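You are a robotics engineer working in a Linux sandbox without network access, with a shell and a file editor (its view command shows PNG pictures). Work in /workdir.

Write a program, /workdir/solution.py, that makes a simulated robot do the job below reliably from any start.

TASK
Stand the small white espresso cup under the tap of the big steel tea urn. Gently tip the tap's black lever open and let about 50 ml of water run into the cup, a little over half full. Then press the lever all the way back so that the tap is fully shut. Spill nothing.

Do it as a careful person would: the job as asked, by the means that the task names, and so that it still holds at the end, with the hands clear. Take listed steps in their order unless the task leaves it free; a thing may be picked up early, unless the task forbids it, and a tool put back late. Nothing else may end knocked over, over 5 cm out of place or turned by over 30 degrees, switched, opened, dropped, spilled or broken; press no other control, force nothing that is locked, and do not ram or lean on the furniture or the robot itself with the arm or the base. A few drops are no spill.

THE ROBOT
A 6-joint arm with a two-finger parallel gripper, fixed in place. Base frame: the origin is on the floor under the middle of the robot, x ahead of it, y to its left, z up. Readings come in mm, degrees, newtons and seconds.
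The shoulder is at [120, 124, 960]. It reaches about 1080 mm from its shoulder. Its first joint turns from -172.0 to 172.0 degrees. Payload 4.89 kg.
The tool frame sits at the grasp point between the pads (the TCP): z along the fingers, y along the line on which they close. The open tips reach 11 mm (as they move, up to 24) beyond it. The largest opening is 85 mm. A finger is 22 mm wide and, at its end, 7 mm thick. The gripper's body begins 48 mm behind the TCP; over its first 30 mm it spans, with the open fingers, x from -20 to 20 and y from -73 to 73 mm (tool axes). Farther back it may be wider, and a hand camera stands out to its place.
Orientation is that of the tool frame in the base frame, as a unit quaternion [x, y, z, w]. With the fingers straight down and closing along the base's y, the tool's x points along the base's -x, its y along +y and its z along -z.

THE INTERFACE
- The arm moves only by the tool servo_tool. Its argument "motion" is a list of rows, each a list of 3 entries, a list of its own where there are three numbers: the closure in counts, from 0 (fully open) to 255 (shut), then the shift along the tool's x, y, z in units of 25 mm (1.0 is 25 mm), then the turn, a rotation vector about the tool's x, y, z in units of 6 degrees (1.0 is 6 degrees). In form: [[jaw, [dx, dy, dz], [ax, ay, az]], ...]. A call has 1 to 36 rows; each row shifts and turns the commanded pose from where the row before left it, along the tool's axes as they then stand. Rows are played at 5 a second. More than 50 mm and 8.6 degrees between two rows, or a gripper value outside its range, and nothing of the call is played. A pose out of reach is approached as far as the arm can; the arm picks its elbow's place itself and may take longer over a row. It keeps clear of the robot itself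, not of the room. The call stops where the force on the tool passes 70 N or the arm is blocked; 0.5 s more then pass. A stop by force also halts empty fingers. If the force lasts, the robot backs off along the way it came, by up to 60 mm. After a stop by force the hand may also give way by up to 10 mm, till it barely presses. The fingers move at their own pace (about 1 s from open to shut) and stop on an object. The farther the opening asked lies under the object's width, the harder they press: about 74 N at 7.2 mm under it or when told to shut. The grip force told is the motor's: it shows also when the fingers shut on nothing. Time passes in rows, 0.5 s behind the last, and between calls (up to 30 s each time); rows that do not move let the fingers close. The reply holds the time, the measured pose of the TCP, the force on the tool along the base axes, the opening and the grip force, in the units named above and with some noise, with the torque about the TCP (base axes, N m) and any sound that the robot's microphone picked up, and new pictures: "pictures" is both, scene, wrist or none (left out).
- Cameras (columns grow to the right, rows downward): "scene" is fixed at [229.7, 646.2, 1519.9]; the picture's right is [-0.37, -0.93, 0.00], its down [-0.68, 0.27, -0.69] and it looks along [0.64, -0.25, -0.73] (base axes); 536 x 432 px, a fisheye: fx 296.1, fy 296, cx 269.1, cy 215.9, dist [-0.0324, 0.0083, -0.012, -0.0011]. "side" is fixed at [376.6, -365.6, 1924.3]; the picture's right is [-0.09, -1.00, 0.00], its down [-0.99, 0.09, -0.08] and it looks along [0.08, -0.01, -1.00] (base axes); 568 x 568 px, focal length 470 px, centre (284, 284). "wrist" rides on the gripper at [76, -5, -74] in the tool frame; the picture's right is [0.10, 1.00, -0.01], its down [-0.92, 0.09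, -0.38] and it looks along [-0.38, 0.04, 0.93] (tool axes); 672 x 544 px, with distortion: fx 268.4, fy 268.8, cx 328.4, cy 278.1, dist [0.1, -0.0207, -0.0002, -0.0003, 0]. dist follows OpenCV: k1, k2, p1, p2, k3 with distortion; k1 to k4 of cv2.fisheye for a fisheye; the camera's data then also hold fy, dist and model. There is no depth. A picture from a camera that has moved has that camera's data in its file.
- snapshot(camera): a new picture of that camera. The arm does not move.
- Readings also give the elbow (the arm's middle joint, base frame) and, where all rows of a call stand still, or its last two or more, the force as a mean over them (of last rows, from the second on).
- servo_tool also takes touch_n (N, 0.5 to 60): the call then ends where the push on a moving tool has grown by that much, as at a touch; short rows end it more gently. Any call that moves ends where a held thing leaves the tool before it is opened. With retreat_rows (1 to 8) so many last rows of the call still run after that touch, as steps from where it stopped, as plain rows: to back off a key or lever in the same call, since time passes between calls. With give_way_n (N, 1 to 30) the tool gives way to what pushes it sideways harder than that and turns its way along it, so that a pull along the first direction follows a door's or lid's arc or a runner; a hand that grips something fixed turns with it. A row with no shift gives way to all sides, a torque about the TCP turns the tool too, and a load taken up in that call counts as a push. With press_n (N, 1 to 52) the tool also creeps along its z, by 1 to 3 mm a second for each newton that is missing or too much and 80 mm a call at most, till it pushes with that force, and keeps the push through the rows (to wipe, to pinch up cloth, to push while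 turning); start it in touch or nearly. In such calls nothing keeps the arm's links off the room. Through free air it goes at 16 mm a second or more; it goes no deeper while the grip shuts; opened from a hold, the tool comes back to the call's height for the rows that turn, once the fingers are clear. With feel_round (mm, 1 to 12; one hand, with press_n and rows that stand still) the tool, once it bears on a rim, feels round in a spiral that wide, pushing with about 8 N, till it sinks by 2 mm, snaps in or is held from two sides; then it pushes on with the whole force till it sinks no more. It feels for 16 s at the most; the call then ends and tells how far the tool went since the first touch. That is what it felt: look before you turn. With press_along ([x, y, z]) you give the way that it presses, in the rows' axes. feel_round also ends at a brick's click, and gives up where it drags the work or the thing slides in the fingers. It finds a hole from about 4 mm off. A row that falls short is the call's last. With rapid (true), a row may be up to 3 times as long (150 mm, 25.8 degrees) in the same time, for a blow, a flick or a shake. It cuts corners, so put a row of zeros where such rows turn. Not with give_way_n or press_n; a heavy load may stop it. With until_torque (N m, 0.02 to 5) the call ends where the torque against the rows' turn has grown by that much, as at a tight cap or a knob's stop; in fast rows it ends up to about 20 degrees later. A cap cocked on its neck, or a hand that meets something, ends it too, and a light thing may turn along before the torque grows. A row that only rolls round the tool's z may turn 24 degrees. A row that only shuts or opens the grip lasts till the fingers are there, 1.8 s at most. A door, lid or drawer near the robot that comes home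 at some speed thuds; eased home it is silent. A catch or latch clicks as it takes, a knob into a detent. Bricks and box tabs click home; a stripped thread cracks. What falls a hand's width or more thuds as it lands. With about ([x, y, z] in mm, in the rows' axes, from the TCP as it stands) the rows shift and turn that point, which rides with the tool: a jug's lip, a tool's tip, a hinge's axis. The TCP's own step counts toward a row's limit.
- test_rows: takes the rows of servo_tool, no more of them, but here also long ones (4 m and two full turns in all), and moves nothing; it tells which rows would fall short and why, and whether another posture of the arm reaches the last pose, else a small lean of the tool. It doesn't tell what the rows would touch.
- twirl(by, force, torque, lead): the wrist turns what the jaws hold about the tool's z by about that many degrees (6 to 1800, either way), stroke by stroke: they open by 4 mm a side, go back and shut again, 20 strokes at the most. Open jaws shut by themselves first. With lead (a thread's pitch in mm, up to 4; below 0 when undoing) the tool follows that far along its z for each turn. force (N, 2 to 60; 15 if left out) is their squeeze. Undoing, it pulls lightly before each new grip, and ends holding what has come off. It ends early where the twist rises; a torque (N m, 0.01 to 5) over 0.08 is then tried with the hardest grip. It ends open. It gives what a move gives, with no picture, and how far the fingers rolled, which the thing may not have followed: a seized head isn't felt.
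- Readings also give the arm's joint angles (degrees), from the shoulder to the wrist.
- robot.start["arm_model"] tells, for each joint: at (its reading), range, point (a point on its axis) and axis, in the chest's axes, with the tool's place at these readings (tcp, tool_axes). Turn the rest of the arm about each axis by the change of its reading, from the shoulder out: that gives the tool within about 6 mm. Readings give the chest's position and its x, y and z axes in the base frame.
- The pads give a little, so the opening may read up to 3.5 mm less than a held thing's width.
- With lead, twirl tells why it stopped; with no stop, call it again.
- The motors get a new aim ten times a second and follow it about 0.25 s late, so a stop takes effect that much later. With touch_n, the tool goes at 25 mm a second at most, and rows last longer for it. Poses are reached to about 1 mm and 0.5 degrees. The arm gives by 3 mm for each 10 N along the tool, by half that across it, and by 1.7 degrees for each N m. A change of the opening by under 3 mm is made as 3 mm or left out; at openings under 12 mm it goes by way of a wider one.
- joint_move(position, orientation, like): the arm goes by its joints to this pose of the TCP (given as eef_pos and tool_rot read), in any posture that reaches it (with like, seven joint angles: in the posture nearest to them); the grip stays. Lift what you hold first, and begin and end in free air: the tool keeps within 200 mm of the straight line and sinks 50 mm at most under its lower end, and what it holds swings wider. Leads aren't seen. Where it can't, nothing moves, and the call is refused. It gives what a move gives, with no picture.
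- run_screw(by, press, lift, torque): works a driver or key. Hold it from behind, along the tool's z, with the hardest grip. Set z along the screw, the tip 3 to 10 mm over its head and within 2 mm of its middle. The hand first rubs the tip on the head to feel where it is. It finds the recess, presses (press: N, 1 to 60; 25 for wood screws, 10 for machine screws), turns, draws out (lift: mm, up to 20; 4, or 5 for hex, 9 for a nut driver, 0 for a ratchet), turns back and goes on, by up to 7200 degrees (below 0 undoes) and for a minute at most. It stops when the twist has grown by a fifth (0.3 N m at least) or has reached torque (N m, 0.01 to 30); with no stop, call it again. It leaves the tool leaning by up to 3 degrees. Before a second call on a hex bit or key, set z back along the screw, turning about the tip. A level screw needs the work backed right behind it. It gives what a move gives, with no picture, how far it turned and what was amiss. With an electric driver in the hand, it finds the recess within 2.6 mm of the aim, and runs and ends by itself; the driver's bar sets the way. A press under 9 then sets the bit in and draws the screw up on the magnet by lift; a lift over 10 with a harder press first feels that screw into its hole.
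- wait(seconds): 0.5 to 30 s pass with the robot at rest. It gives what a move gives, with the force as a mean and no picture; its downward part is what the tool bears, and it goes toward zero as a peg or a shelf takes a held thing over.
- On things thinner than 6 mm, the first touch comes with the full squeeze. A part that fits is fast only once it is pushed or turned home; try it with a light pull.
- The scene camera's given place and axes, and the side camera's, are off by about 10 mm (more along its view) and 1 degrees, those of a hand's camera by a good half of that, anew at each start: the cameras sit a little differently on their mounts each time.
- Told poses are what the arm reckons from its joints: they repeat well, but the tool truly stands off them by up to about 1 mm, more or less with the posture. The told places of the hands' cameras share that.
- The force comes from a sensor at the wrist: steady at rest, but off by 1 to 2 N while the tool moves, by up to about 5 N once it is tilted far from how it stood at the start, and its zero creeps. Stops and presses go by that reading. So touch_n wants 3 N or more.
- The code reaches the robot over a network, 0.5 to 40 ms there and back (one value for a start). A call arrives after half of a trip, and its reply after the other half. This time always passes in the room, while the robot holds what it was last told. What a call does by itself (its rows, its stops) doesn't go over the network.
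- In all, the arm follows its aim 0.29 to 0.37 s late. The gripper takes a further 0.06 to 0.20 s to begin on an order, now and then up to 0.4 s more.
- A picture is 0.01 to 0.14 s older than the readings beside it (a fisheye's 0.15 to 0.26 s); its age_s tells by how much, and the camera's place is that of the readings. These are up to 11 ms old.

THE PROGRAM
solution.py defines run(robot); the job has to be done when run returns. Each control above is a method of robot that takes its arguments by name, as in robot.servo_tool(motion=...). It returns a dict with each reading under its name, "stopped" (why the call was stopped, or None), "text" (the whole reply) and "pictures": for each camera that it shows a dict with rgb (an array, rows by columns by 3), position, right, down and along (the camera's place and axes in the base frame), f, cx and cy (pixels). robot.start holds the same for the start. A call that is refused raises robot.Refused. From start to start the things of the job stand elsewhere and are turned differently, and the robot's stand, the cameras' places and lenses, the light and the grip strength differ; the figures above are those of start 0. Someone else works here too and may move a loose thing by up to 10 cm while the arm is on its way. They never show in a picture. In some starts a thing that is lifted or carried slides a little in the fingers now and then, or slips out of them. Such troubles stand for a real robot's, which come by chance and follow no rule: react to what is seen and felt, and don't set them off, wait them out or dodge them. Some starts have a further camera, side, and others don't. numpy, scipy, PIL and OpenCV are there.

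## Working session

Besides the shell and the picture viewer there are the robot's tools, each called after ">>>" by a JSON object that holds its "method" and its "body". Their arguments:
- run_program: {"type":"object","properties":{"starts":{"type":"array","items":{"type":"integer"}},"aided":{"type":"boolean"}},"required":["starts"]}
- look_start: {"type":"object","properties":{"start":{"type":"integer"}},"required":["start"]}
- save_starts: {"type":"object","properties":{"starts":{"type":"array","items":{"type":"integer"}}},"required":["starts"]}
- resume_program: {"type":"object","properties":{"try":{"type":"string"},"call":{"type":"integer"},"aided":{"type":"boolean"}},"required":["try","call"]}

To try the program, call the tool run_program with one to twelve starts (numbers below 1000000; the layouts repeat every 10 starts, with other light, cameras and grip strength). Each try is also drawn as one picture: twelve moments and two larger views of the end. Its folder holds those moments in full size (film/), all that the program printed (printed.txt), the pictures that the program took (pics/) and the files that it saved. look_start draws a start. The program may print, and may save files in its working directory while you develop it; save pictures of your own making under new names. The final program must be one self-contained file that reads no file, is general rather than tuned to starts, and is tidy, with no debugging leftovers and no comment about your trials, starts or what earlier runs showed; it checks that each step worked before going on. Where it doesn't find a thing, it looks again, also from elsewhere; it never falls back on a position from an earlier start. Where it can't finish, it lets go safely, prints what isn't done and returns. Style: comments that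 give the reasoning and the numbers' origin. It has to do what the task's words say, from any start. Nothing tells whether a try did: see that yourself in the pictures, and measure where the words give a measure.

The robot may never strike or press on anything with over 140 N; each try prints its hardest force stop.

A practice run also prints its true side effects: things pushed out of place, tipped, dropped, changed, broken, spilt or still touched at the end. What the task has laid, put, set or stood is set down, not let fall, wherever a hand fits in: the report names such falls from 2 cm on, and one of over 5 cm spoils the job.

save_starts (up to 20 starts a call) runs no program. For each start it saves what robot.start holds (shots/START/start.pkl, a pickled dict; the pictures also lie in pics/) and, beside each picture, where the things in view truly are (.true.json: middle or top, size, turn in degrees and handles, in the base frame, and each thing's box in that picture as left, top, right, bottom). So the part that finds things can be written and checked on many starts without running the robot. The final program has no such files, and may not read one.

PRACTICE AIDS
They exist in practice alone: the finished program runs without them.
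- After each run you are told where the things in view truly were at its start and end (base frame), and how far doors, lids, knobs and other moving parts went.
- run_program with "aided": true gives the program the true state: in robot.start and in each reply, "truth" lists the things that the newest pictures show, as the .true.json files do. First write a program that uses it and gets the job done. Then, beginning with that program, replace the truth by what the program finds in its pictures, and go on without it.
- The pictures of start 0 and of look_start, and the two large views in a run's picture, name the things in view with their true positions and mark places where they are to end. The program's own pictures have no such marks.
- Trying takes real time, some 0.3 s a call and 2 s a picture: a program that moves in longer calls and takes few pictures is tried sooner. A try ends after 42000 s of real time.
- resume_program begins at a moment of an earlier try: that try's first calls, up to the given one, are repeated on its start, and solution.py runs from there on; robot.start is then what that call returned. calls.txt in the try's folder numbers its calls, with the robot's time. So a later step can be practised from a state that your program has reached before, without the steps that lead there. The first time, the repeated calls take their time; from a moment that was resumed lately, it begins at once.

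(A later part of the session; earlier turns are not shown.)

```bash
cd /workdir && cat src/p3_cup.py
```

```text
# ---------------------------------------------------------------- the cup

# Measured in calibrated pictures; the width is fitted anew each time.
RIM_RADIUS, MOUTH_RADIUS, BOTTOM_RADIUS, CUP_HEIGHT = 30.7, 27.0, 18.0, 54
CUP_TAPER = 9.7  # by this much the outside's radius is less at the bottom
LEANING = 16  # the heavy handle gives the cup a second rest: leaning on it by this much
LYING = 80  # toppled, it rests on its conical wall and on the handle,
LYING_HANDLE = 72  # which is then this far round from the wall's lowest line
ROUND_ENOUGH = 0.4  # search_cups gives the cup 0.5 or more; lids and saucers may reach that too
CLEAR_RIM = 0.7  # spot_rim gives a rim 1.3 to 2.4, and anything else about 0


def edge_lines(grey):
    """The edges' directions as complex numbers of the doubled angle, which drops their sign.

    A white cup on a white counter has faint edges of either sign, so all that are
    clearer than the grain count alike.
    """
    slope = ndimage.gaussian_filter(grey, 0.8, (1, 0)) + 1j * ndimage.gaussian_filter(grey, 0.8, (0, 1))
    return slope ** 2 / (np.abs(np.nan_to_num(slope)) ** 2 + GRAIN ** 2)


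def roundness(views, middle, tilt, reach):
    """Places in a plane through `middle`, and how well the views' edges run round a rim at each."""
    step = 2.5
    x, y = np.mgrid[-reach - 40:reach + 40:step, -reach - 40:reach + 40:step]
    places = middle + np.stack([x, y, 0 * x], axis=-1) @ tilt.T
    x, y = np.mgrid[-16:17, -16:17] * step
    band = np.exp(-0.5 * ((np.hypot(x, y) - MOUTH_RADIUS - 1) / 2.5) ** 2)
    circle = band * np.exp(-2j * np.arctan2(y, x)) / band.sum()
    scores = []
    for view in views:
        lines = edge_lines(view.sample(places))
        seen = fftconvolve(np.isfinite(lines), np.abs(circle), "same") > 0.9
        steep = unit(view.place - places) @ tilt[:, 2] > 0.35
        scores.append(np.where(seen & steep, fftconvolve(np.nan_to_num(lines), circle, "same").real, np.nan))
    return places.reshape(-1, 3), mean_of_seen(np.array(scores), 0, least=2).ravel()


def search_leaning(views, near, step):
    """The likeliest leaning rim within 50 mm of a place: its score, its middle and the way it leans."""
    found = []
    for toward, rise in itertools.product(range(0, 360, step), (-9, -3, 3, 9, 15)):
        places, scores = roundness(views, near + rise * UP, tipping(toward, LEANING), 50)
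        scores[np.abs(places[:, 2] - near[2] - 3) > 9] = 0
        found.append((scores.max(), places[np.argmax(scores)], toward))
    return max(found, key=first_of)


def search_cups(views, urn):
    """Likely middles of the rim, best first, with their scores."""
    places, scores = roundness(views, urn.under_tap + CUP_HEIGHT * UP, np.eye(3), 760)
    found = []
    for i in peaks_apart(scores, places, 60, 6):
        # A cup that leans away shows no level circle but its bottom. The best of
        # many tilts scores a little higher by chance, which is taken off again.
        score, rim, _ = search_leaning(views, places[i], 30)
        found.append(max((scores[i], places[i]), (score - 0.08, np.r_[rim[:2], places[i, 2]]), key=first_of))
    return sorted(found, key=first_of, reverse=True)


def spot_rim(view, rim, tilt):
    """The rim within 8 mm of `rim`, in the plane so tilted: its middle, width factor and score.

    The rim's two edges are easily mixed up, so all places and sizes are tried. The
    sharp edge is the outer one on the far side and the inner one on the near side.
    """
    step, reach = 0.5, 16
    x, y = np.mgrid[-80 - reach:81 + reach, -80 - reach:81 + reach] * step
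    offsets = np.stack([x, y, 0 * x], axis=-1)
    radius, points, outward = np.hypot(x, y), rim + offsets @ tilt.T, level(compass(offsets)) @ tilt.T
    slope = np.nan_to_num(view.sample(points + 0.6 * outward) - view.sample(points - 0.6 * outward))
    edges = np.log1p(np.abs(slope) / 0.02)
    near = outward @ level(compass(view.place - rim))
    inner = (slice(reach, -reach),) * 2

    def along(image, weights):
        return fftconvolve(image, weights[inner][::-1, ::-1], "valid")

    best = (None, None, -np.inf)
    for wide in np.arange(0.88, 1.121, 0.01):
        within, mouth, outer, beyond = [band / band.sum() for band in (
            np.exp(-0.5 * ((radius / wide - r) / 0.6) ** 2)
            for r in (MOUTH_RADIUS - 3.5, MOUTH_RADIUS, RIM_RADIUS, RIM_RADIUS + 3.5))]
        scores = (along(edges * np.sign(slope), mouth * (1 + 0.7 * near))
                  + along(edges, outer * (1 - 0.7 * near) - within - beyond))
        i, j = np.unravel_index(np.argmax(scores), scores.shape)
        if scores[i, j] > best[2]:
            best = (rim + step * tilt @ [i - reach, j - reach, 0], wide, scores[i, j])
    return best


def find_handle(views, rim, axes, angles):
    """That of the angles, in the cup's axes, at which edges run along the handle's loop, and its score."""
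    arc = np.radians(np.linspace(90, -90, 9))  # an 8 mm tube: two bars, joined by a half circle
    reach, height = np.r_[36, 43, 46.5 + 15.5 * np.cos(arc), 43, 36], 15.5 * np.r_[1, 1, np.sin(arc), -1, -1] - 22.5
    loops = rim + ring(0, reach, angles[:, None], height) @ axes.T
    body = rim + ring(0, [RIM_RADIUS + 2, BOTTOM_RADIUS + 6], np.arange(0, 360, 15)[:, None],
                      [0, -CUP_HEIGHT]).reshape(-1, 3) @ axes.T
    scores = []
    for view in views:
        hidden = cv2.fillConvexPoly(np.zeros(view.grey.shape), cv2.convexHull(view.project(body).astype(np.int32)), 1)
        lines = edge_lines(view.grey) * (1 - hidden)
        across = unit(np.cross(np.gradient(loops, axis=1), loops - view.place))
        normal = unit(np.gradient(view.project(loops), axis=1) + 1e-9) @ [1, -1j]
        scores += [(view.sample(loops + side * across, lines) / normal ** 2).real for side in (-4, 4)]
    scores = ndimage.gaussian_filter1d(np.nan_to_num(scores).mean(axis=(0, 2)), 1, mode="wrap")
    return angles[np.argmax(scores)], scores.max()


def fit_cup(views, rim, toward=0, lean=0):
    """The cup, taken to lean that way by that much, where the sight lines to its rim cross."""
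    expected, tilt = rim[2], tipping(toward, lean)
    for _ in range(3):
        spots, wides, scores = map(np.array, zip(*[spot_rim(view, rim, tilt) for view in views]))
        sights = unit(spots - [view.place for view in views])

        def misses(middle):
            return np.cross(middle - spots, sights)

        rim = least_squares(lambda m: np.r_[misses(m).ravel() / 0.5, (m[2] - expected) / 3], rim).x
    around = 40 if lean else 180
    handle, handle_score = find_handle(views, rim, wides.mean() * tilt, toward + np.arange(-around, around, 2.0))
    fits = scores.min() > CLEAR_RIM and np.abs(misses(rim)).max() < 2.5 and abs(rim[2] - expected) < 10
    return SimpleNamespace(rim=rim, wide=wides.mean(), handle=handle, toward=toward, lean=lean,
                           score=scores.mean() + handle_score, fits=fits)


def fit_tilt(views, rim):
    """The rim's middle, and the way and angle by which it leans, that show it most clearly."""
    _, rim, toward = search_leaning(views, rim, 10)
    around = np.array([[10, 0], [-7, 3], [-7, -3]]) + [toward, LEANING]
    fine = minimize(lambda tilt: -sum(spot_rim(view, rim, tipping(*tilt))[2] for view in views), around[0],
                    method="Nelder-Mead", options={"initial_simplex": around, "maxfev": 24})
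    return rim, *fine.x


def measure_cup(views, rim):
    """The cup near `rim`, standing or leaning, whichever fits better; None if the views don't agree on it."""
    standing, leaning = fit_cup(views, rim), fit_cup(views, *fit_tilt(views, rim))
    cup = leaning if leaning.lean > LEANING / 2 and leaning.score > standing.score else standing
    return cup if cup.fits else None


def lying_likeness(view, lines, middles, axes):
    """How well a view's edge lines run along the outlines of cups with these middles and axes."""
    rims = middles + CUP_HEIGHT / 2 * axes[:, 2]
    eye = ((view.place - rims) @ axes)[:, None]
    arc, wall = np.linspace(-75, 75, 6), np.linspace(0.08, 0.85, 6)
    from_below = eye[..., 2] < -CUP_HEIGHT  # the outline is then the bottom's far edge
    pieces = [ring(0, RIM_RADIUS - depth * CUP_TAPER, compass(eye) + turn, -depth * CUP_HEIGHT)
              for turn, depth in ((arc, 0), (arc + 180 * from_below, 1), (-83, wall), (83, wall))]
    pixels = view.project(rims[:, None] + np.array(pieces) @ axes.T)
    normal = unit(np.gradient(pixels, axis=2) + 1e-9) @ [1, -1j]
    steep = unit(view.place - rims)[:, 2] > 0.5  # from afar, the cup is no bigger than any clutter
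    return np.where(steep, (view.at(pixels, lines) / normal ** 2).real.mean(axis=(0, 2)), np.nan)


def search_lying(views, ground, wide, reach, step=4, directions=range(0, 360, 12)):
    """Likely cups on their side within reach of a spot on the counter, best first: score, middle and direction."""
    x, y = np.mgrid[-reach:reach + 1:step, -reach:reach + 1:step].reshape(2, -1)
    middles = ground + np.column_stack([x, y, 0 * x]) + wide * (RIM_RADIUS - CUP_TAPER / 2) * UP
    lines = [ndimage.gaussian_filter(edge_lines(view.grey), step / 3) for view in views]
    scores = np.array([mean_of_seen(np.array([lying_likeness(*seen, middles, wide * tipping(toward, LYING))
                                              for seen in zip(views, lines)]), 0, least=2) for toward in directions])
    return [(scores[:, i].max(), middles[i], directions[np.argmax(scores[:, i])])
            for i in peaks_apart(scores.max(axis=0), middles, 80, 3)]


def measure_lying_cup(views, ground, wide, least):
    """The cup on its side, as far from a spot on the counter as it may have been moved and rolled.

    Seen from near, body and handle together score 0.9 to 1.4, and other things under
    0.8. Gives None if nothing scores `least`.
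    """
    best = None
    for _, middle, toward in search_lying(views, ground, wide, 160):
        near, directions = np.r_[middle[:2], ground[2]], toward + np.arange(-12, 13, 1.5)
        for score, middle, toward in search_lying(views, near, wide, 5, 1, directions):
            axes = wide * tipping(toward, LYING)
            rim = middle + CUP_HEIGHT / 2 * axes[:, 2]
            for side in (-1, 1):
                handle, handle_score = find_handle(views, rim, axes, np.array([toward + side * LYING_HANDLE]))
                if score + handle_score > least:
                    least = score + handle_score
                    best = SimpleNamespace(rim=rim, wide=wide, handle=handle, toward=toward, lean=LYING, score=least)
    return best
```

```bash
cd /workdir && cat src/p7_job.py
```

```text
# ---------------------------------------------------------------- the job

UNDER_TAP = 14  # farther off the cup's axis, the stream would miss its flat bottom
# The hand's pitch and how far it is askew at the lever, best first. At 62 the wrist clears
# the urn and the camera looks deep into the cup; flatter or askew, the arm reaches farther.
LEVER_STANCES = sorted(itertools.product((62, 55, 48), (0, 15, -15, 30, -30)), key=lambda s: abs(s[1]) - 2 * s[0])
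LEVER_HOLD = 38  # the fingers work this high over the lever's pivot
WANTED, NEAR_ENOUGH = 50, 4  # ml
TAP_BEGINS, TAP_GAIN = 3, 0.7  # water runs from about this angle on, by about so many ml/s for each degree
GENTLE = 7  # gives a thin stream, and some 2 ml between two pictures
# The lever's first angles over an empty cup, one to a row. Water sprays off a bottom
# that is barely wet, so a second of fuller flow first makes a pool of about 10 ml.
FIRST_FLOW = (1, 2.5, 10, 15, 15, 15, 15, 15, 11)
AFTER_RUN = 2  # the ml that the settled level reads more than the last picture with the tap open
LOOKOUT_TURN = 54  # farther round, the robot's head is in the way of the raised arm


def lookout(turn, squint=0, pitch=70):
    """A pose at that bearing, high up and close to the robot, where the air is free."""
    return pose_at(ring(SHOULDER, 430, turn, 350), 1.35 * turn + squint, pitch)


class Job:
    def __init__(self, robot):
        self.arm = Arm(robot)
        self.urn = self.cup = self.things = None
        self.missed = []  # grasps that didn't get hold of the cup; after two misses another one is chosen
        self.held_at = None  # while the cup is held: the hand's height when it took it
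        self.unloaded = None  # the force reading just before the lever is gripped
        self.tipped = 0.0  # how far the hand has been told to tip the lever
        self.unseen = 0.0  # the ml that the tap should have given since the level last rose

    @property
    def room(self):
        return Room(self.urn, self.arm.camera, self.things, self.missed)

    def travel(self, goal):
        """Go there with the empty hand: straight, else over the top, else nearer to the robot."""
        arm, room = self.arm, self.room
        high = [shifted(pose, max(0, self.urn.counter + 270 - pose[2]) * UP) for pose in (arm.pose, goal)]
        middle = np.mean(high, axis=0)
        drawn_in = shifted(middle, -150 * level(bearing(middle)))
        needed = min(room.margin([arm.pose]) - 2, room.margin([goal]) - 2, ROOMY)
        for way in ([goal], [*high, goal], [high[0], drawn_in, high[1], goal], [drawn_in, high[1], goal],
                    [drawn_in, goal]):
            if (room.margin([arm.pose, *way]) >= needed and arm.reaches(*way)
                    and arm.go(*way, step=5, turn=3, touch_n=8)):
                return True
        return False

    def look_from(self, poses):
        """Views from those poses that can be reached safely."""
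        room = self.room
        return [self.arm.look() for pose in poses if room.margin([pose]) > 0 and self.travel(pose)]

    def facing_pose(self, point, heading, distance, height, pitch, squint=0):
        """The camera `distance` before a point and `height` over it; the hand turns by `squint` less."""
        return self.arm.camera_at(point - distance * level(heading) + height * UP, heading - squint, pitch)

    # ---- finding things

    def swing_out(self):
        """Far to the side, the robot's head hems the arm in: find a level swing that gets past it."""
        arm, start = self.arm, self.arm.pose
        radius, height = np.linalg.norm((start[:3] - SHOULDER)[:2]), start[2] - SHOULDER[2]
        for outward, rise in sorted(itertools.product(range(-40, 81, 20), (0, -20, -40, 20)), key=np.linalg.norm):
            turn = bearing(arm.pose)
            way = [pose_at(ring(SHOULDER, radius + outward, b, height + rise), *start[3:])
                   for b in np.linspace(turn, math.copysign(LOOKOUT_TURN, turn), 5)]
            if abs(turn) < LOOKOUT_TURN + 1 or arm.reaches(*way) and arm.go(*way, touch_n=8):
                return
        raise Unfinished("the arm can't get past the robot's head")

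    def survey(self, squint, pitch):
        """Pictures all round."""
        arm = self.arm
        self.swing_out()
        for goal in np.linspace(1, -1, 8) * math.copysign(LOOKOUT_TURN, bearing(arm.pose)):
            way = [lookout(b, squint, pitch) for b in np.linspace(bearing(arm.pose), goal, 3)[1:]]
            if arm.reaches(*way) and arm.go(*way):
                arm.look()
        arm.calibrate()

    def find_urn(self):
        self.arm.views, self.cup, self.things = [], None, None
        for squint, pitch in ((0, 70), (-20, 64), (20, 64)):
            self.survey(squint, pitch)
            self.urn = search_urn(self.arm.views)
            if self.urn and self.inspect_urn():
                return
            self.stand_clear()
        raise Unfinished("the urn's tap wasn't found")

    def inspect_urn(self):
        """Look closer at what may be the urn, then at its tap; True if foot, lever and spout fit."""
        arm, ahead = self.arm, bearing(self.urn.foot)
        # Only views of very different pitch show how high the camera sits on its mount.
        views = self.look_from([self.facing_pose(self.urn.foot, ahead + turn, 470, 340, pitch)
                                for turn, pitch in ((20, 85), (0, 40), (-20, 75))])
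        arm.calibrate()
        urn, share = fit_foot(arm.views, self.urn.foot)
        if share < 0.55:
            return False
        self.urn = search_lever(arm.views, urn)[0]
        for spread in (30, 40, 20):
            # The hand keeps to the robot's side of the urn, away from the wall and the machines.
            guess = self.urn.facing
            middle = ahead + np.clip(wrap(guess + 180 - ahead), -35, 35)
            close = self.look_from([self.facing_pose(self.urn.pivot, middle + turn, 200, height, pitch, 0.3 * turn)
                                    for turn, height, pitch in ((spread, 110, 60), (0, 80, 45), (-spread, 110, 60))])
            views += close
            arm.calibrate()
            urn, contrast = search_lever(views, fit_foot(arm.views, self.urn.foot)[0])
            self.urn, shares = fit_urn(views, urn)
            if (len(close) > 1 and contrast > 0.25 and shares[-len(close):].mean() > 0.7
                    and abs(wrap(self.urn.facing - guess)) < 15):
                return True
        return False

    def close_ups(self, rim):
        """Views of a rim from three sides, as near and as far apart as the room allows."""
        room = self.room
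        for distance, spread, turn in itertools.product((130, 190, 240), (45, 30), (0, 20, -20, 40, -40, 60, -60)):
            poses = [self.facing_pose(rim, bearing(rim) + turn + side, distance, 195, 72, 0.4 * side)
                     for side in (-spread, 0, spread)]
            if room.margin(poses) > ROOMY:
                return self.look_from(poses)
        return []

    def overviews(self, point, radius, angles):
        """Views straight down on places round a point; the angles count from the robot's side of it."""
        places = ring(np.r_[point[:2], self.urn.counter], radius, bearing(point) + 180 + np.array(angles), 290)
        return self.look_from([self.arm.camera_at(place, bearing(place), 88) for place in places])

    def cup_guesses(self):
        """Where the rim may be: where it was last, then where pictures from more and more places show it."""
        urn, views = self.urn, self.arm.views
        if self.cup:
            yield self.cup.rim
        else:
            yield from [rim for score, rim in search_cups(views, urn) if score > ROUND_ENOUGH]
        for radius in (290, 420):
            views = self.overviews(urn.under_tap, radius, (-50, -25, 0, 25, 50))
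            if views:
                yield from [rim for score, rim in search_cups(views, urn) if score > ROUND_ENOUGH]
                yield from [middle for _, middle, _ in search_lying(views, urn.under_tap, 1, 500)]

    def examine_cup(self, rim):
        """Look closely round a place; gives the cup, whether it stands, leans or lies, or None."""
        for _ in range(2):  # once more if it is elsewhere or moved between the pictures
            views = self.close_ups(rim)
            if len(views) < 2:
                break
            ground = np.r_[rim[:2], self.urn.counter]
            score, rim = search_cups(views, self.urn)[0]
            cup = score > ROUND_ENOUGH and measure_cup(views, rim)
            if cup:
                return cup
            cup = measure_lying_cup(views, ground, self.cup.wide if self.cup else 1, least=0.65)
            if cup:
                views += self.close_ups(cup.rim)
                return measure_lying_cup(views, np.r_[cup.rim[:2], ground[2]], cup.wide, least=0.85)
            if score < ROUND_ENOUGH:
                break
        return None

    def find_cup(self):
        self.cup = next(filter(None, map(self.examine_cup, self.cup_guesses())), None)
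        if self.cup is None:
            raise Unfinished("the espresso cup wasn't found")

    # ---- the cup

    def cup_is_under_tap(self):
        return np.linalg.norm((self.cup.rim - self.urn.under_tap)[:2]) < UNDER_TAP

    def cup_has_stayed(self):
        """Look whether the cup is still in its place; where its rim can't be seen, the grip has to tell."""
        arm, cup = self.arm, self.cup
        tilt = tipping(cup.toward, cup.lean)
        sight = unit(arm.tcp + arm.axes @ arm.camera - cup.rim)
        if cup.lean == LYING or sight @ tilt[:, 2] < 0.38:
            return True
        spot, _, score = spot_rim(arm.look(), cup.rim, tilt)
        return score > CLEAR_RIM and np.linalg.norm(np.cross(spot - cup.rim, sight)) < 4

    def stand_cup(self):
        """Bring the cup under the tap; if it is moved, slips or leans, it is looked for and taken again."""
        self.overviews(self.urn.under_tap, 260, (-50, -20))  # shows the room that the wrist needs there
        for attempt in range(10):
            self.find_cup()
            if self.cup_is_under_tap() and not self.cup.lean:
                return
            self.move_cup(self.begin_plan(max(-2 * attempt, TIGHTEST)))
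        raise Unfinished("the cup didn't come to stand under the tap")

    def begin_plan(self, enough):
        """Choose how to move the cup, and go to where that begins."""
        self.things, spots = map_things(self.arm.views, self.urn, self.cup)
        for plan in cup_plans(self.room, self.urn, self.cup, spots, enough):
            if (plan.margin >= TIGHTEST and self.travel(plan.approach[0])
                    and self.arm.reaches(*plan.approach, *plan.way)):
                return plan
        raise Unfinished("there is no clear way to bring the cup under the tap")

    def move_cup(self, plan):
        arm, cup = self.arm, self.cup
        try:
            if all(self.cup_has_stayed() and arm.move(pose, step=5, turn=3, touch_n=5)
                   for pose in plan.approach[1:]) and self.grip_cup():
                self.held_at = arm.tcp[2]
                arm.move(*plan.way, step=10, turn=3, touch_n=10)  # ends early if the cup slips out
                cup.rim = np.r_[rim_in_hand(arm.pose)[:2], self.urn.counter + CUP_HEIGHT]
            else:
                self.missed.append(plan.approach[-1])
        finally:
            self.let_go()

    def grip_cup(self):
        """Close to 8 mm under the cup's width, a firm grip; True if something that wide is held."""
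        width = 2 * RIM_RADIUS * self.cup.wide
        return abs(self.arm.grip(width - 8) - width) < 4.5 and self.arm.reply["gripper_force"] > 10

    def let_go(self):
        """Set down the cup if it is held, open the hand and draw it away."""
        arm = self.arm
        if self.held_at is not None and arm.reply["gripper_force"] > 5:
            arm.move(shifted(arm.pose, (self.held_at - 10 - arm.tcp[2]) * UP), step=1.5, touch_n=4)
        self.held_at = None
        arm.grip(OPEN)
        room, pose = self.room, arm.pose
        away = max(shifted(pose, HOVER * UP), backed(pose, 70), key=lambda end: room.margin([(pose + end) / 2, end]))
        arm.move(away, step=5, touch_n=10)

    # ---- the tap

    def draw_water(self):
        """Fill the cup and shut the tap; gives the ml once the level stands still with the hand off the lever."""
        for _ in range(3):
            self.work_tap()
            before = self.water()[0]
            self.arm.force(seconds=6)
            water = self.water()[0]
            if water < before + 2.5:
                if abs(water - WANTED) > 2 * NEAR_ENOUGH:
                    raise Unfinished(f"the tap is shut, but the cup's level reads {water:.0f} ml")
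                return water
        raise Unfinished("the tap couldn't be pressed fully shut")

    def work_tap(self):
        """Pour what is missing; whatever happens, the lever is turned back."""
        arm, hold = self.arm, self.come_to_lever()
        try:
            self.grip_lever(hold)
            try:
                for _ in range(3):  # tops up if the level settles too low
                    self.pour()
            finally:
                self.press_shut()
        finally:
            arm.grip(40)
            arm.move(backed(hold, 50), step=10)
            arm.grip(OPEN)

    def come_to_lever(self):
        """Bring the open hand near the lever; gives the pose in which to hold it."""
        arm, urn = self.arm, self.urn
        for pitch, askew in LEVER_STANCES:
            # Nearly shut, the pads lie 14 mm ahead of the TCP.
            hold = backed(pose_at(urn.pivot + LEVER_HOLD * urn.tall * UP, urn.facing + 180 + askew, pitch), 14)
            near, pressed = backed(hold, 50), turned(hold, urn.pivot, tipping(urn.facing, -5))
            if self.room.margin([near, hold, pressed]) > 5 and self.travel(near) and arm.reaches(hold, pressed):
                if not lever_is_there(arm.look(), urn):
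                    raise Unfinished("the lever isn't where it was")
                return hold
        raise Unfinished("the lever is out of reach")

    def grip_lever(self, hold):
        """Take the lever by its sides, so that it can be eased open and turned back at once."""
        arm, width = self.arm, LEVER_WIDTH * self.urn.wide
        arm.grip(40)
        if not arm.go(hold, step=5, touch_n=6):
            raise Unfinished("the lever is out of reach")
        self.unloaded, self.tipped = arm.force(), 0.0
        # The pads slide at about 0.3 of their squeeze, and the lever takes up to 3 N. A
        # much harder grip than that needs only makes the force readings restless.
        for squeeze in (1.5, 4.7, 8):
            arm.grip(width - squeeze)
            if arm.reply["gripper_force"] > 22:
                break
        if abs(arm.reply["width"] - width) > 5 or arm.reply["gripper_force"] < 10:
            raise Unfinished("the fingers didn't get hold of the lever")
        # A millimetre to the side pushes the urn with 3 to 4 N, so the hand yields.
        across = arm.axes[:, 1]
        for _ in range(4):
            push = (arm.force() - self.unloaded) @ across
            if abs(push) < 1:
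                break
            arm.go(shifted(arm.pose, np.clip(push / 4, -2, 2) * across))

    def tip_lever(self, *angles):
        """Turn the held lever outward about its pivot, through the angles, one to a row."""
        arm, urn = self.arm, self.urn
        way = [turned(arm.pose, urn.pivot, tipping(urn.facing, angle - self.tipped)) for angle in angles]
        self.tipped = angles[-1]
        arm.move(*way, turn=8)

    def water(self):
        """The ml in the cup, and the time."""
        view, time = self.arm.watch()
        water = water_in(view, self.cup, self.urn.counter)
        if water is None:
            raise Unfinished("the cup didn't stay under the tap")
        return water, time

    def pour(self):
        """If water is missing, let it run until the level says that it is enough.

        The tap's usual flow only guards against filling the cup blindly.
        """
        water, time = lately = self.water()
        if water + self.unseen > WANTED - NEAR_ENOUGH:
            return
        self.tip_lever(*(FIRST_FLOW if water + self.unseen < 5 else [TAP_BEGINS]), GENTLE)
        portion = 0  # what runs from one picture to the next
        while water + self.unseen + portion / 2 < WANTED - AFTER_RUN:
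            seen, now = self.water()
            portion = (now - time) * TAP_GAIN * (self.tipped - TAP_BEGINS)
            self.unseen = 0 if seen > water else self.unseen + portion
            water, time = max(water, seen), now
            if time > lately[1] + 7:
                if water < lately[0] + 7:  # a mere dribble
                    self.tip_lever(self.tipped + 1.5)
                lately = water, time
        self.tip_lever(-0.5)

    def press_shut(self):
        """Turn the lever back and press on until its stop is felt.

        A few degrees past upright take up the give of pads and arm; more would shift the urn.
        """
        def resistance(angle):
            self.tip_lever(angle)
            return (self.arm.force(0.5) - self.unloaded) @ self.urn.out

        push = friction = max(resistance(-0.5), 1)
        while push < friction + 4 and self.tipped > -4:
            push = resistance(self.tipped - 1)

    def stand_clear(self):
        """Bring the hand back up, near to the robot."""
        if self.urn:
            self.travel(lookout(np.clip(bearing(self.arm.pose), -LOOKOUT_TURN, LOOKOUT_TURN)))


def run(robot):
    job = Job(robot)
    for _ in range(3):  # after a trouble, everything is looked at anew
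        undone = "standing the cup under the tap and drawing the water"
        try:
            job.find_urn()
            job.stand_cup()
            undone = "drawing 50 ml of water"
            outcome = f"Done: the cup holds about {job.draw_water():.0f} ml, and the tap is shut."
            undone = None
        except (Unfinished, robot.Refused) as trouble:
            outcome = f"Not done: {undone}; {trouble}."
        with contextlib.suppress(Unfinished, robot.Refused):
            job.stand_clear()
        if not undone:
            break
    print(outcome)
```

```bash
cd /workdir && cat src/p4_room.py src/p5_arm.py src/p6_water.py
```

```text
# ---------------------------------------------------------------- free space

# The teapots are the tallest loose things here. Their spouts reach out by 70 mm;
# higher up there are only the lids' knobs, over their middles.
SPOUTS_TOP, THINGS_TOP = 120, 150


def bare_counter(view, seeds):
    """1 where the picture shows the plain counter: the edgeless patch that most seeds lie in."""
    detail = cv2.GaussianBlur(view.grey, (0, 0), 1.0) - cv2.GaussianBlur(view.grey, (0, 0), 2.2)
    plain = (cv2.GaussianBlur(np.abs(detail), (0, 0), 1.2) < GRAIN) & ~view.hand
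    disc = cv2.getStructuringElement(cv2.MORPH_ELLIPSE, (13, 13))  # bridges gaps in faint edges
    _, patches = cv2.connectedComponents(cv2.erode(plain.astype(np.uint8), disc))
    pixels = view.project(seeds[np.isfinite(view.sample(seeds))]).astype(int)
    votes = np.bincount(patches[pixels[:, 1], pixels[:, 0]], minlength=2)[1:]
    patch = (patches == np.argmax(votes) + 1) & (votes.max() >= max(12, 0.4 * len(pixels)))
    return cv2.dilate(cv2.dilate(patch.astype(np.float32), disc), np.ones((5, 5)))


def map_things(views, urn, cup):
    """Points that may lie in something else on the counter, and bare spots of the counter.

    A point is free if any view shows bare counter through it, if it lies before the
    counter's edge, or if nothing that stands on the counter could reach out to it.
    """
    foot, step = np.r_[cup.rim[:2], urn.counter], 10
    seeds = np.r_[np.linspace(foot, urn.under_tap, 30), ring(urn.foot, 180, urn.facing + np.arange(-60, 61, 4))]
    low, high = np.minimum(foot, urn.under_tap) - 450, np.maximum(foot, urn.under_tap) + 450
    x, y, z = np.mgrid[low[0]:high[0]:step, low[1]:high[1]:step, 0:THINGS_TOP + 1:step]
    points = np.stack([x, y, urn.counter + z], axis=-1)
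    shown_bare = np.nansum([view.sample(points, bare_counter(view, seeds)) for view in views], axis=0)
    bare = shown_bare[..., 0] > 1.5
    # The counter and all that lies behind it, as the robot sees it.
    corners = np.r_[points[bare, 0, :2], 4 * points[bare, 0, :2], [foot[:2], urn.foot[:2]]]
    hull = cv2.convexHull(((corners - low[:2]) / step)[:, ::-1].round().astype(np.int32))
    filled = (shown_bare < 0.5) & (z > 15) & (cv2.fillConvexPoly(np.zeros(bare.shape, np.uint8), hull, 1) > 0)[..., None]
    # The urn has a shape of its own, and the cup is no obstacle.
    body, handle = cup.rim + ring(0, [0, 50], cup.handle, -CUP_HEIGHT / 2) @ tipping(cup.toward, cup.lean).T
    for middle, radius in ((urn.foot, FOOT_RADIUS + 45), (urn.under_tap, 45), (body, 55), (handle, 35)):
        filled &= np.hypot(x - middle[0], y - middle[1]) > radius
    standing = filled[..., 2:6].all(axis=2)
    overhang = step * (ndimage.distance_transform_edt(~standing) - ndimage.distance_transform_edt(standing))
    filled &= overhang[..., None] <= np.where(z <= SPOUTS_TOP, np.minimum(z, 70), -30)
    # Specks that hang in the air are no part of a thing.
    filled = ndimage.binary_propagation(filled & (z == 20), np.ones((3, 3, 3)), filled)
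    return points[filled], points[::5, ::5, 0][ndimage.binary_erosion(bare, iterations=4)[::5, ::5]]


def urn_surface(urn):
    """Points on the urn's body and lid, tap and its pipe, heat dial and level tube, and handles."""
    def drum(centre, radius, low, high):
        return ring(centre, radius * urn.wide, np.arange(0, 360, 360 / radius)[:, None],
                    np.linspace(low, high, (high - low) // 8 + 1) * urn.tall).reshape(-1, 3)

    def beside(radius, turn):
        return ring(urn.foot, radius * urn.wide, urn.facing + turn)

    return np.concatenate([drum(urn.foot, FOOT_RADIUS, 0, 250), drum(urn.foot, FOOT_RADIUS + 6, 250, URN_TOP),
                           drum(urn.under_tap, 12, SPOUT_LOW, LEVER_TOP), drum(beside(132, 0), 13, 122, 150),
                           drum(beside(122, -29), 18, 32, 68), drum(beside(121, 24), 7, 150, 380),
                           drum(beside(115, 90), 45, 300, 360), drum(beside(115, -90), 45, 300, 360)])


# The arm's build, from robot.start["arm_model"].
SHOULDER = np.array([60.0, 0.0, 960.0])  # where the axes of the first two joints cross
SIDE_STEP, UPPER_ARM, FOREARM, WRIST_SIDE, WRIST_LINK, HAND_LENGTH = 134, 425, 392, 127, 100, 242
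OPEN = 85
ROOMY = 12  # a margin beyond which more room is worth nothing
TIGHTEST = -6  # the map makes things a little too big, and moves near the counter stop at a touch
HOVER = 80  # from this high over the grasp the camera sees the whole rim


def tool_axes(poses):
    """The tool's axes, as columns, with the camera (on its x) underneath."""
    return Rotation.from_euler("ZXY", poses[..., [3, 5, 4]] + [0, 0, 90], degrees=True).as_matrix()


def bearing(point):
    return compass(point[:3] - SHOULDER)


def pose_at(point, heading, pitch, bank=0.0):
    """A pose; its heading counts from the arm's own, so that the wrist never turns the long way round."""
    return np.r_[point[:3], bearing(point) + wrap(heading - bearing(point)), pitch, bank]


def pose_of(point, axes):
    heading, bank, dip = Rotation.from_matrix(axes).as_euler("ZXY", degrees=True)
    return pose_at(point, heading, wrap(dip - 90), bank)


def shifted(pose, shift):
    return pose + np.r_[shift, 0, 0, 0]


def turned(pose, pivot, turn):
    return pose_of(pivot + turn @ (pose[:3] - pivot), turn @ tool_axes(pose))


def backed(pose, distance):
    """The pose drawn back along the fingers."""
    return shifted(pose, -distance * tool_axes(pose)[:, 2])


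def between(way, step, turn):
    """Poses along a way, at most `step` and `turn` apart."""
    poses = [way[0]]
    for a, b in zip(way, way[1:]):
        count = math.ceil(max(np.linalg.norm((b - a)[:3]) / step, np.linalg.norm((b - a)[3:]) / turn, 1))
        poses.extend(np.linspace(a, b, count + 1)[1:])
    return np.array(poses)


def hand_balls(camera, width):
    """Balls (x, y, z in the tool's frame, radius) that cover the hand, its camera and the wrist."""
    pad = width / 2 + 4
    fingers = [(x, side * y, z, r) for side in (-1, 1) for x, y, z, r in (
        (-6, pad, 7, 7), (6, pad, 7, 7), (-6, pad, -8, 7), (6, pad, -8, 7),
        (0, pad + 3, -26, 13), (0, pad + 8, -50, 21), (0, pad + 5, -74, 23))]
    body = [(0, 0, -68, 24), (0, 0, -105, 40), (0, 0, -150, 42), (0, 0, -195, 44), (0, 0, -HAND_LENGTH, 55)]
    plug = [(-48, y, -92, 8) for y in (-16, 0, 16)] + [(-36, 0, -112, 24)]  # its edge is what meets the lever
    return np.array(fingers + body + plug + [(*(camera + [5, 0, -13]), 25), (50, 0, -105, 22)])


class Room:
    """What the arm has to keep clear of, and the grasps that it didn't get through with."""

    def __init__(self, urn, camera, things=None, missed=()):
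        self.counter, self.camera, self.missed = urn.counter, camera, missed
        self.urn = cKDTree(urn_surface(urn))
        self.things = None if things is None else cKDTree(things)

    def margin(self, way, handle=None):
        """The least room to spare along a way; negative if it is too tight or out of reach.

        With `handle`, the hand holds the cup, which ends upright with its handle that far from the heading.
        """
        poses = between(way, 15, 5)
        tcp, axes = poses[:, None, :3], tool_axes(poses)
        balls = hand_balls(self.camera, OPEN if handle is None else 2 * RIM_RADIUS)
        parts = [(tcp + balls[:, :3] @ axes.swapaxes(1, 2), balls[:, 3])]
        # The wrist's housings hang as low as the teapots are high, so the arm counts too.
        wrist = poses[:, :3] - HAND_LENGTH * axes[..., 2] - SHOULDER
        swing = compass(wrist) - np.degrees(np.arcsin(SIDE_STEP / np.maximum(np.hypot(*wrist.T[:2]), SIDE_STEP)))
        left = level(swing + 90)
        second = wrist + WRIST_LINK * unit(np.cross(left, axes[..., 2]))
        first = second - WRIST_SIDE * left
        span = np.linalg.norm(first, axis=1, keepdims=True)
        bend = np.arccos(np.clip((FOREARM ** 2 + span ** 2 - UPPER_ARM ** 2) / (2 * FOREARM * span), -1, 1))
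        to_elbow = (np.cross(first, left) * np.sin(bend) - first * np.cos(bend)) / span
        housings = [second + 0.2 * (second - wrist)] + [second - k * 49 * left for k in range(4)]
        forearm = [first + (50 * k - 10) * to_elbow for k in range(7)]
        parts.append((SHOULDER + np.stack(housings + forearm, axis=1), [46] * 5 + [64] + [55] * 6))
        lowest = min((centres[..., 2] - radii).min() for centres, radii in parts) - self.counter
        if handle is not None:
            cup = ring(rim_in_hand(way[-1]), [0, 0, 42, 56], way[-1][3] + handle, [-11, -31, -21, -21])
            parts.append((tcp + (cup - tcp[-1]) @ axes[-1] @ axes.swapaxes(1, 2), [32, 27, 15, 15]))
        centres, radii = np.concatenate([p[0] for p in parts], axis=1), np.concatenate([p[1] for p in parts])

        def gap(tree):
            return (tree.query(centres, distance_upper_bound=120)[0] - radii).min()

        # The urn is known to about 2 mm, the other things only to the step of their map.
        # Until they are mapped, the arm stays above them all.
        others = lowest - THINGS_TOP if self.things is None else min(gap(self.things) - 10, lowest)
        return min(gap(self.urn) - 3, others, UPPER_ARM + FOREARM - 8 - span.max())


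CARRY_HEIGHT = 17  # low, so that a cup that slips out hardly falls; the rim passes well under the spout
GRIP_BACK, GRIP_DEPTH = 5, 3  # the TCP from the rim's middle: the pads then hold the rim at their centre
MOST_TWIST = 115  # of the hand's heading from the arm's; more would bring the wrist behind the cup
# Turns of the handle from the hand's heading, with their costs. It is best carried pointing
# back at the hand; within 32 degrees of sideways it would be in a finger's way.
HANDLE_TURNS = {180: 0, 168: 0.5, 156: 1, 145: 1.5, 134: 5, 124: 9, 58: 11, 50: 8, 40: 5.5, 25: 6, 0: 7}


def rim_in_hand(pose):
    """The middle of the rim of an upright cup that is held in this pose."""
    return ring(pose[:3], math.copysign(GRIP_BACK, 90 - pose[4]), pose[3], GRIP_DEPTH)


def best_first(plans):
    return sorted(plans, key=lambda plan: plan.cost - min(plan.margin, ROOMY))


def extended(plan, margin, cost, way):
    return SimpleNamespace(margin=min(plan.margin, margin), cost=plan.cost + cost, way=way,
                           handle=plan.handle, approach=plan.approach)


def grasps(room, cup, pitch):
    """Plans that lift the cup and then turn it upright, so that the hand has that pitch.

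    A plan has its margin and cost, the handle's turn from the hand's heading, the
    approach of the open hand, and the way with the cup.
    """
    # Righted a little too far, a leaning cup would rock back onto its handle when it is let go.
    lean, lift = min(cup.lean, LEANING), CARRY_HEIGHT
    if cup.lean == LYING:
        lean, lift = LYING, CARRY_HEIGHT + room.counter + CUP_HEIGHT - cup.rim[2]
    for handle in sorted({wrap(side * turn) for turn in HANDLE_TURNS for side in (-1, 1)}):
        heading = cup.handle - handle
        upright = pose_at(cup.rim, heading, pitch)
        upright = shifted(upright, cup.rim - rim_in_hand(upright))
        grasp = turned(upright, cup.rim, tipping(cup.toward, lean))
        twist = abs(upright[3] - bearing(upright))
        if twist > MOST_TWIST or sum(np.abs(grasp - pose).max() < 5 for pose in room.missed) > 1:
            continue
        # A steep hand sees the rim all the way down, and its camera passes over a cup that
        # is moved meanwhile. Near the urn it has to come flatter, and under the tap aslant.
        options = []
        for rank, (steep, slant) in enumerate(((80, 0), (68, 0), (0, 0), (0, 60))):
            low = np.r_[grasp[:4], max(steep, grasp[4]), grasp[5]]
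            approach = [shifted(low, part * (HOVER * UP - slant * level(heading))) for part in (1, 0.3, 0)] + [grasp]
            cramped = max(0, ROOMY - room.margin(approach[:1]))
            options.append(SimpleNamespace(margin=room.margin(approach), handle=handle, approach=approach,
                                           cost=HANDLE_TURNS[abs(handle)] + (twist / 50) ** 2 + 1.5 * rank + cramped,
                                           way=[shifted(pose, lift * UP) for pose in (grasp, upright)]))
        yield best_first(options)[0]


def set_down_margin(room, way, handle):
    """The margin for going along a way with the cup, setting it down and drawing the hand back."""
    down = shifted(way[-1], -CARRY_HEIGHT * UP)
    return min(room.margin([*way, down], handle), room.margin([down, backed(down, 70)]))


def carries(room, urn, cup, spots):
    """Plans to bring the cup under the tap, straight or by way of one of the bare spots."""
    ends = []
    # A steeper hand lifts the wrist over the teapots but comes nearer to the lever, so
    # the cup then stands farther out; the stream still meets its flat bottom. A flatter
    # hand gets at a cup that leans away from it under the tap.
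    for pitch, set_out, cost in ((46, 3, 0.3), (52, 5, 0.5), (57, 9, 0.9), (35, 3, 5)):
        for plan, askew in itertools.product(grasps(room, cup, pitch), range(-60, 61, 10)):
            heading, (lifted, upright) = urn.facing + 180 + askew, plan.way
            goal = np.r_[(urn.under_tap + set_out * urn.out)[:2], upright[2]]
            way = [pose_at(ring(goal, -GRIP_BACK - before, heading), heading, pitch) for before in (50, 0)]
            ends.append(extended(plan, set_down_margin(room, way, plan.handle),
                                 cost + 0.04 * abs(askew), [lifted, *way]))
    detour = np.linalg.norm(spots - cup.rim, axis=1) + np.linalg.norm(spots - urn.under_tap, axis=1)
    plans = []
    for plan in best_first(ends)[:12]:
        lifted, entry, last = plan.way
        options = []
        for stop in [[]] + [[np.r_[spot[:2], entry[2], heading, entry[4:]]] for spot in spots[np.argsort(detour)[:60]]
                            for heading in np.linspace(lifted[3], entry[3], 3)]:
            margin = room.margin([lifted, *stop, entry], plan.handle)
            options.append(extended(plan, margin, len(stop), [lifted, *stop, entry, last]))
            if margin >= min(plan.margin, ROOMY):
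                break
        plans.append(best_first(options)[0])
    return best_first(plans)


def turnings(room, urn, cup, spots):
    """Plans to set the cup upright and turned, best with its handle to the robot, so that it can be taken better.

    It stays where it is, unless that is close to the tap or too tight. To raise a cup
    that lies with its mouth to the robot, the hand has to pitch over beyond straight down.
    """
    plans = []
    drawn_out = 50 * (np.linalg.norm((cup.rim - urn.under_tap)[:2]) < 50)
    to_spots = sorted((spots[np.linalg.norm(spots - urn.under_tap, axis=1) > 70] - cup.rim) * [1, 1, 0],
                      key=np.linalg.norm)[:16]
    for pitch in (32, 40, 48, 132, 140, 148) if cup.lean == LYING else range(38, 75, 6):
        for plan, turn in itertools.product(grasps(room, cup, pitch), [-90, -60, 60, 90] + [0] * bool(cup.lean)):
            lifted, upright = plan.way
            end = turned(upright, cup.rim, Rotation.from_euler("z", turn, degrees=True).as_matrix())
            if plan.margin < TIGHTEST or abs(end[3] - bearing(cup.rim)) > MOST_TWIST:
                continue
            cost = (abs(wrap(cup.handle + turn - bearing(cup.rim) - 180)) - min(pitch, 180 - pitch)) / 20
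            for shift in [-drawn_out * level(upright[3]), *to_spots]:
                way = [lifted, shifted(end, shift)]
                margin = set_down_margin(room, way, plan.handle)
                plans.append(extended(plan, margin, cost + np.linalg.norm(shift) / 50, way))
                if margin >= min(plan.margin, ROOMY):
                    break
    return best_first(plans)[:20]


def shiftings(room, cup, spots):
    """Plans to lay a toppled cup amid bare counter, best with its mouth to the robot, to make room for raising it."""
    bare_around = (np.linalg.norm(spots[:, None] - spots, axis=2) < 130).sum(axis=1)
    goals = spots[np.argsort(np.linalg.norm(spots - cup.rim, axis=1) / 50 - bare_around)[:4]]
    plans = []
    for pitch in (-20, 0, 15, 165, 180, 200):  # at the lying cup, the hand then points nearly straight down
        for plan, goal, turn in itertools.product(grasps(room, cup, pitch), goals, range(-135, 136, 45)):
            lifted = shifted(plan.approach[-1], CARRY_HEIGHT * UP)
            way = [lifted, np.r_[goal[:2], lifted[2], lifted[3] + turn, lifted[4:]]]
            if plan.margin >= TIGHTEST and abs(lifted[3] + turn - bearing(goal)) < MOST_TWIST:
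                cost = abs(wrap(cup.toward + turn - bearing(goal) - 180)) / 20
                plans.append(extended(plan, set_down_margin(room, way, plan.handle), cost, way))
    return best_first(plans)[:20]


def cup_plans(room, urn, cup, spots, enough):
    """All ways to move the cup, best first. Without `enough` margin for carrying it, it is turned first."""
    direct = carries(room, urn, cup, spots)
    yield from [plan for plan in direct if plan.margin >= enough]
    yield from best_first([plan for plan in direct if plan.margin < enough] + turnings(room, urn, cup, spots))
    if cup.lean == LYING:
        yield from shiftings(room, cup, spots)


# ---------------------------------------------------------------- the arm

class Arm:
    """Moves by poses, and keeps the pictures that it takes with the hand open."""

    def __init__(self, robot):
        self.robot, self.reply, self.width = robot, robot.start, OPEN
        self.views, self.fix = [], np.zeros(6)
        self.first = View(self.picture(), self.fix)
        self.first_tool = (self.tcp, self.axes)
        self.mount_camera()

    @property
    def tcp(self):
        return np.array(self.reply["eef_pos"], float)

    @property
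    def axes(self):
        return Rotation.from_quat(self.reply["tool_rot"]).as_matrix()

    @property
    def pose(self):
        return pose_of(self.tcp, self.axes)

    def mount_camera(self):
        tcp, axes = self.first_tool
        self.camera = (self.first.place - tcp) @ axes
        self.first.hand[:] = hand_mask(self.first, self.camera, axes.T @ self.first.axes)

    def calibrate(self):
        calibrate(self.views[-16:])
        self.mount_camera()

    def picture(self):
        return self.robot.snapshot(camera="wrist")["pictures"]["wrist"]

    def look(self):
        self.views.append(View(self.picture(), self.fix, self.first.hand))
        return self.views[-1]

    def watch(self):
        """A view that isn't kept, and its time."""
        self.reply = self.robot.servo_tool(motion=[self.row()], pictures="wrist")
        return View(self.reply["pictures"]["wrist"], self.fix), self.reply["t"]

    def camera_at(self, place, heading, pitch):
        """The pose that puts the camera at `place`."""
        return pose_at(place - tool_axes(pose_at(place, heading, pitch)) @ self.camera, heading, pitch)

    def row(self, shift=np.zeros(3), turn=np.zeros(3)):
        return [round(255 * (1 - self.width / OPEN)), (shift / 25).tolist(), (turn / 6).tolist()]

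    def rows(self, poses):
        places, axes = [self.tcp, *poses[:, :3]], [self.axes, *tool_axes(poses)]
        return [self.row((q - p) @ a, Rotation.from_matrix(a.T @ b).as_rotvec(degrees=True))
                for p, q, a, b in zip(places, places[1:], axes, axes[1:])]

    def reaches(self, *way):
        poses = between([self.pose, *way], 30, 10)[1:]
        poses = poses[::-math.ceil(len(poses) / 36)][::-1]
        return "would fall short" not in self.robot.test_rows(motion=self.rows(poses))["text"]

    def move(self, *way, step=25, turn=6, **options):
        """Go through the poses by `step` and `turn` a row; False if the arm is stopped or falls short."""
        poses = between([self.pose, *way, way[-1]], step, turn)[1:]
        for part in np.split(poses, range(36, len(poses), 36)):
            self.reply = self.robot.servo_tool(motion=self.rows(part), **options)
            if self.reply["stopped"] or np.linalg.norm(self.tcp - part[-1, :3]) > 5:
                return False
        return True

    def go(self, *way, **options):
        """A move through what has to be free air; False if the arm falls short."""
        arrived = self.move(*way, **options)
        if self.reply["stopped"]:
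            raise Unfinished("the arm met something on its way")
        return arrived

    def grip(self, width):
        """Ask for an opening; gives the opening that the fingers reach."""
        rows = 2 + math.ceil(abs(width - self.reply["width"]) / 15)  # they make 17 mm a row
        self.width = width
        self.reply = self.robot.servo_tool(motion=[self.row()] * rows)
        return self.reply["width"]

    def force(self, seconds=1.0):
        """The mean force on the hand while it rests."""
        self.reply = self.robot.wait(seconds=seconds)
        return np.array(self.reply["ft_force"], float)


# ---------------------------------------------------------------- the water

CUP_FLOOR = 4.5  # the bottom's thickness; the cone above it holds about 86 ml
WATER_TINT = 0.06  # by this much, in log brightness, water is less red than blue against the dry wall


def water_in(view, cup, counter):
    """The ml in the cup, from the water's edge on its far wall; None if the cup isn't in its place."""
    rim, _, score = spot_rim(view, cup.rim, np.eye(3))
    if score < CLEAR_RIM:
        return None
    step, span, inside = 0.25, 12, rim[2] - counter - CUP_FLOOR
    heights = np.arange(0, inside - 1, step)[:, None]
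    radii = cup.wide * np.interp(heights, [0, inside], [BOTTOM_RADIUS, MOUTH_RADIUS])
    beside_stream = compass(rim - view.place) + np.r_[-50:-9:2, 10:51:2]
    redness = mean_of_seen(view.sample(ring(rim, radii, beside_stream, heights - inside), view.redness), 1)
    rises = redness[span:] - redness[:-span]
    if rises.max() < WATER_TINT / 4:
        return 0.0
    return math.pi * np.sum(radii[:np.argmax(rises) + span // 2] ** 2) * step / 1000
```

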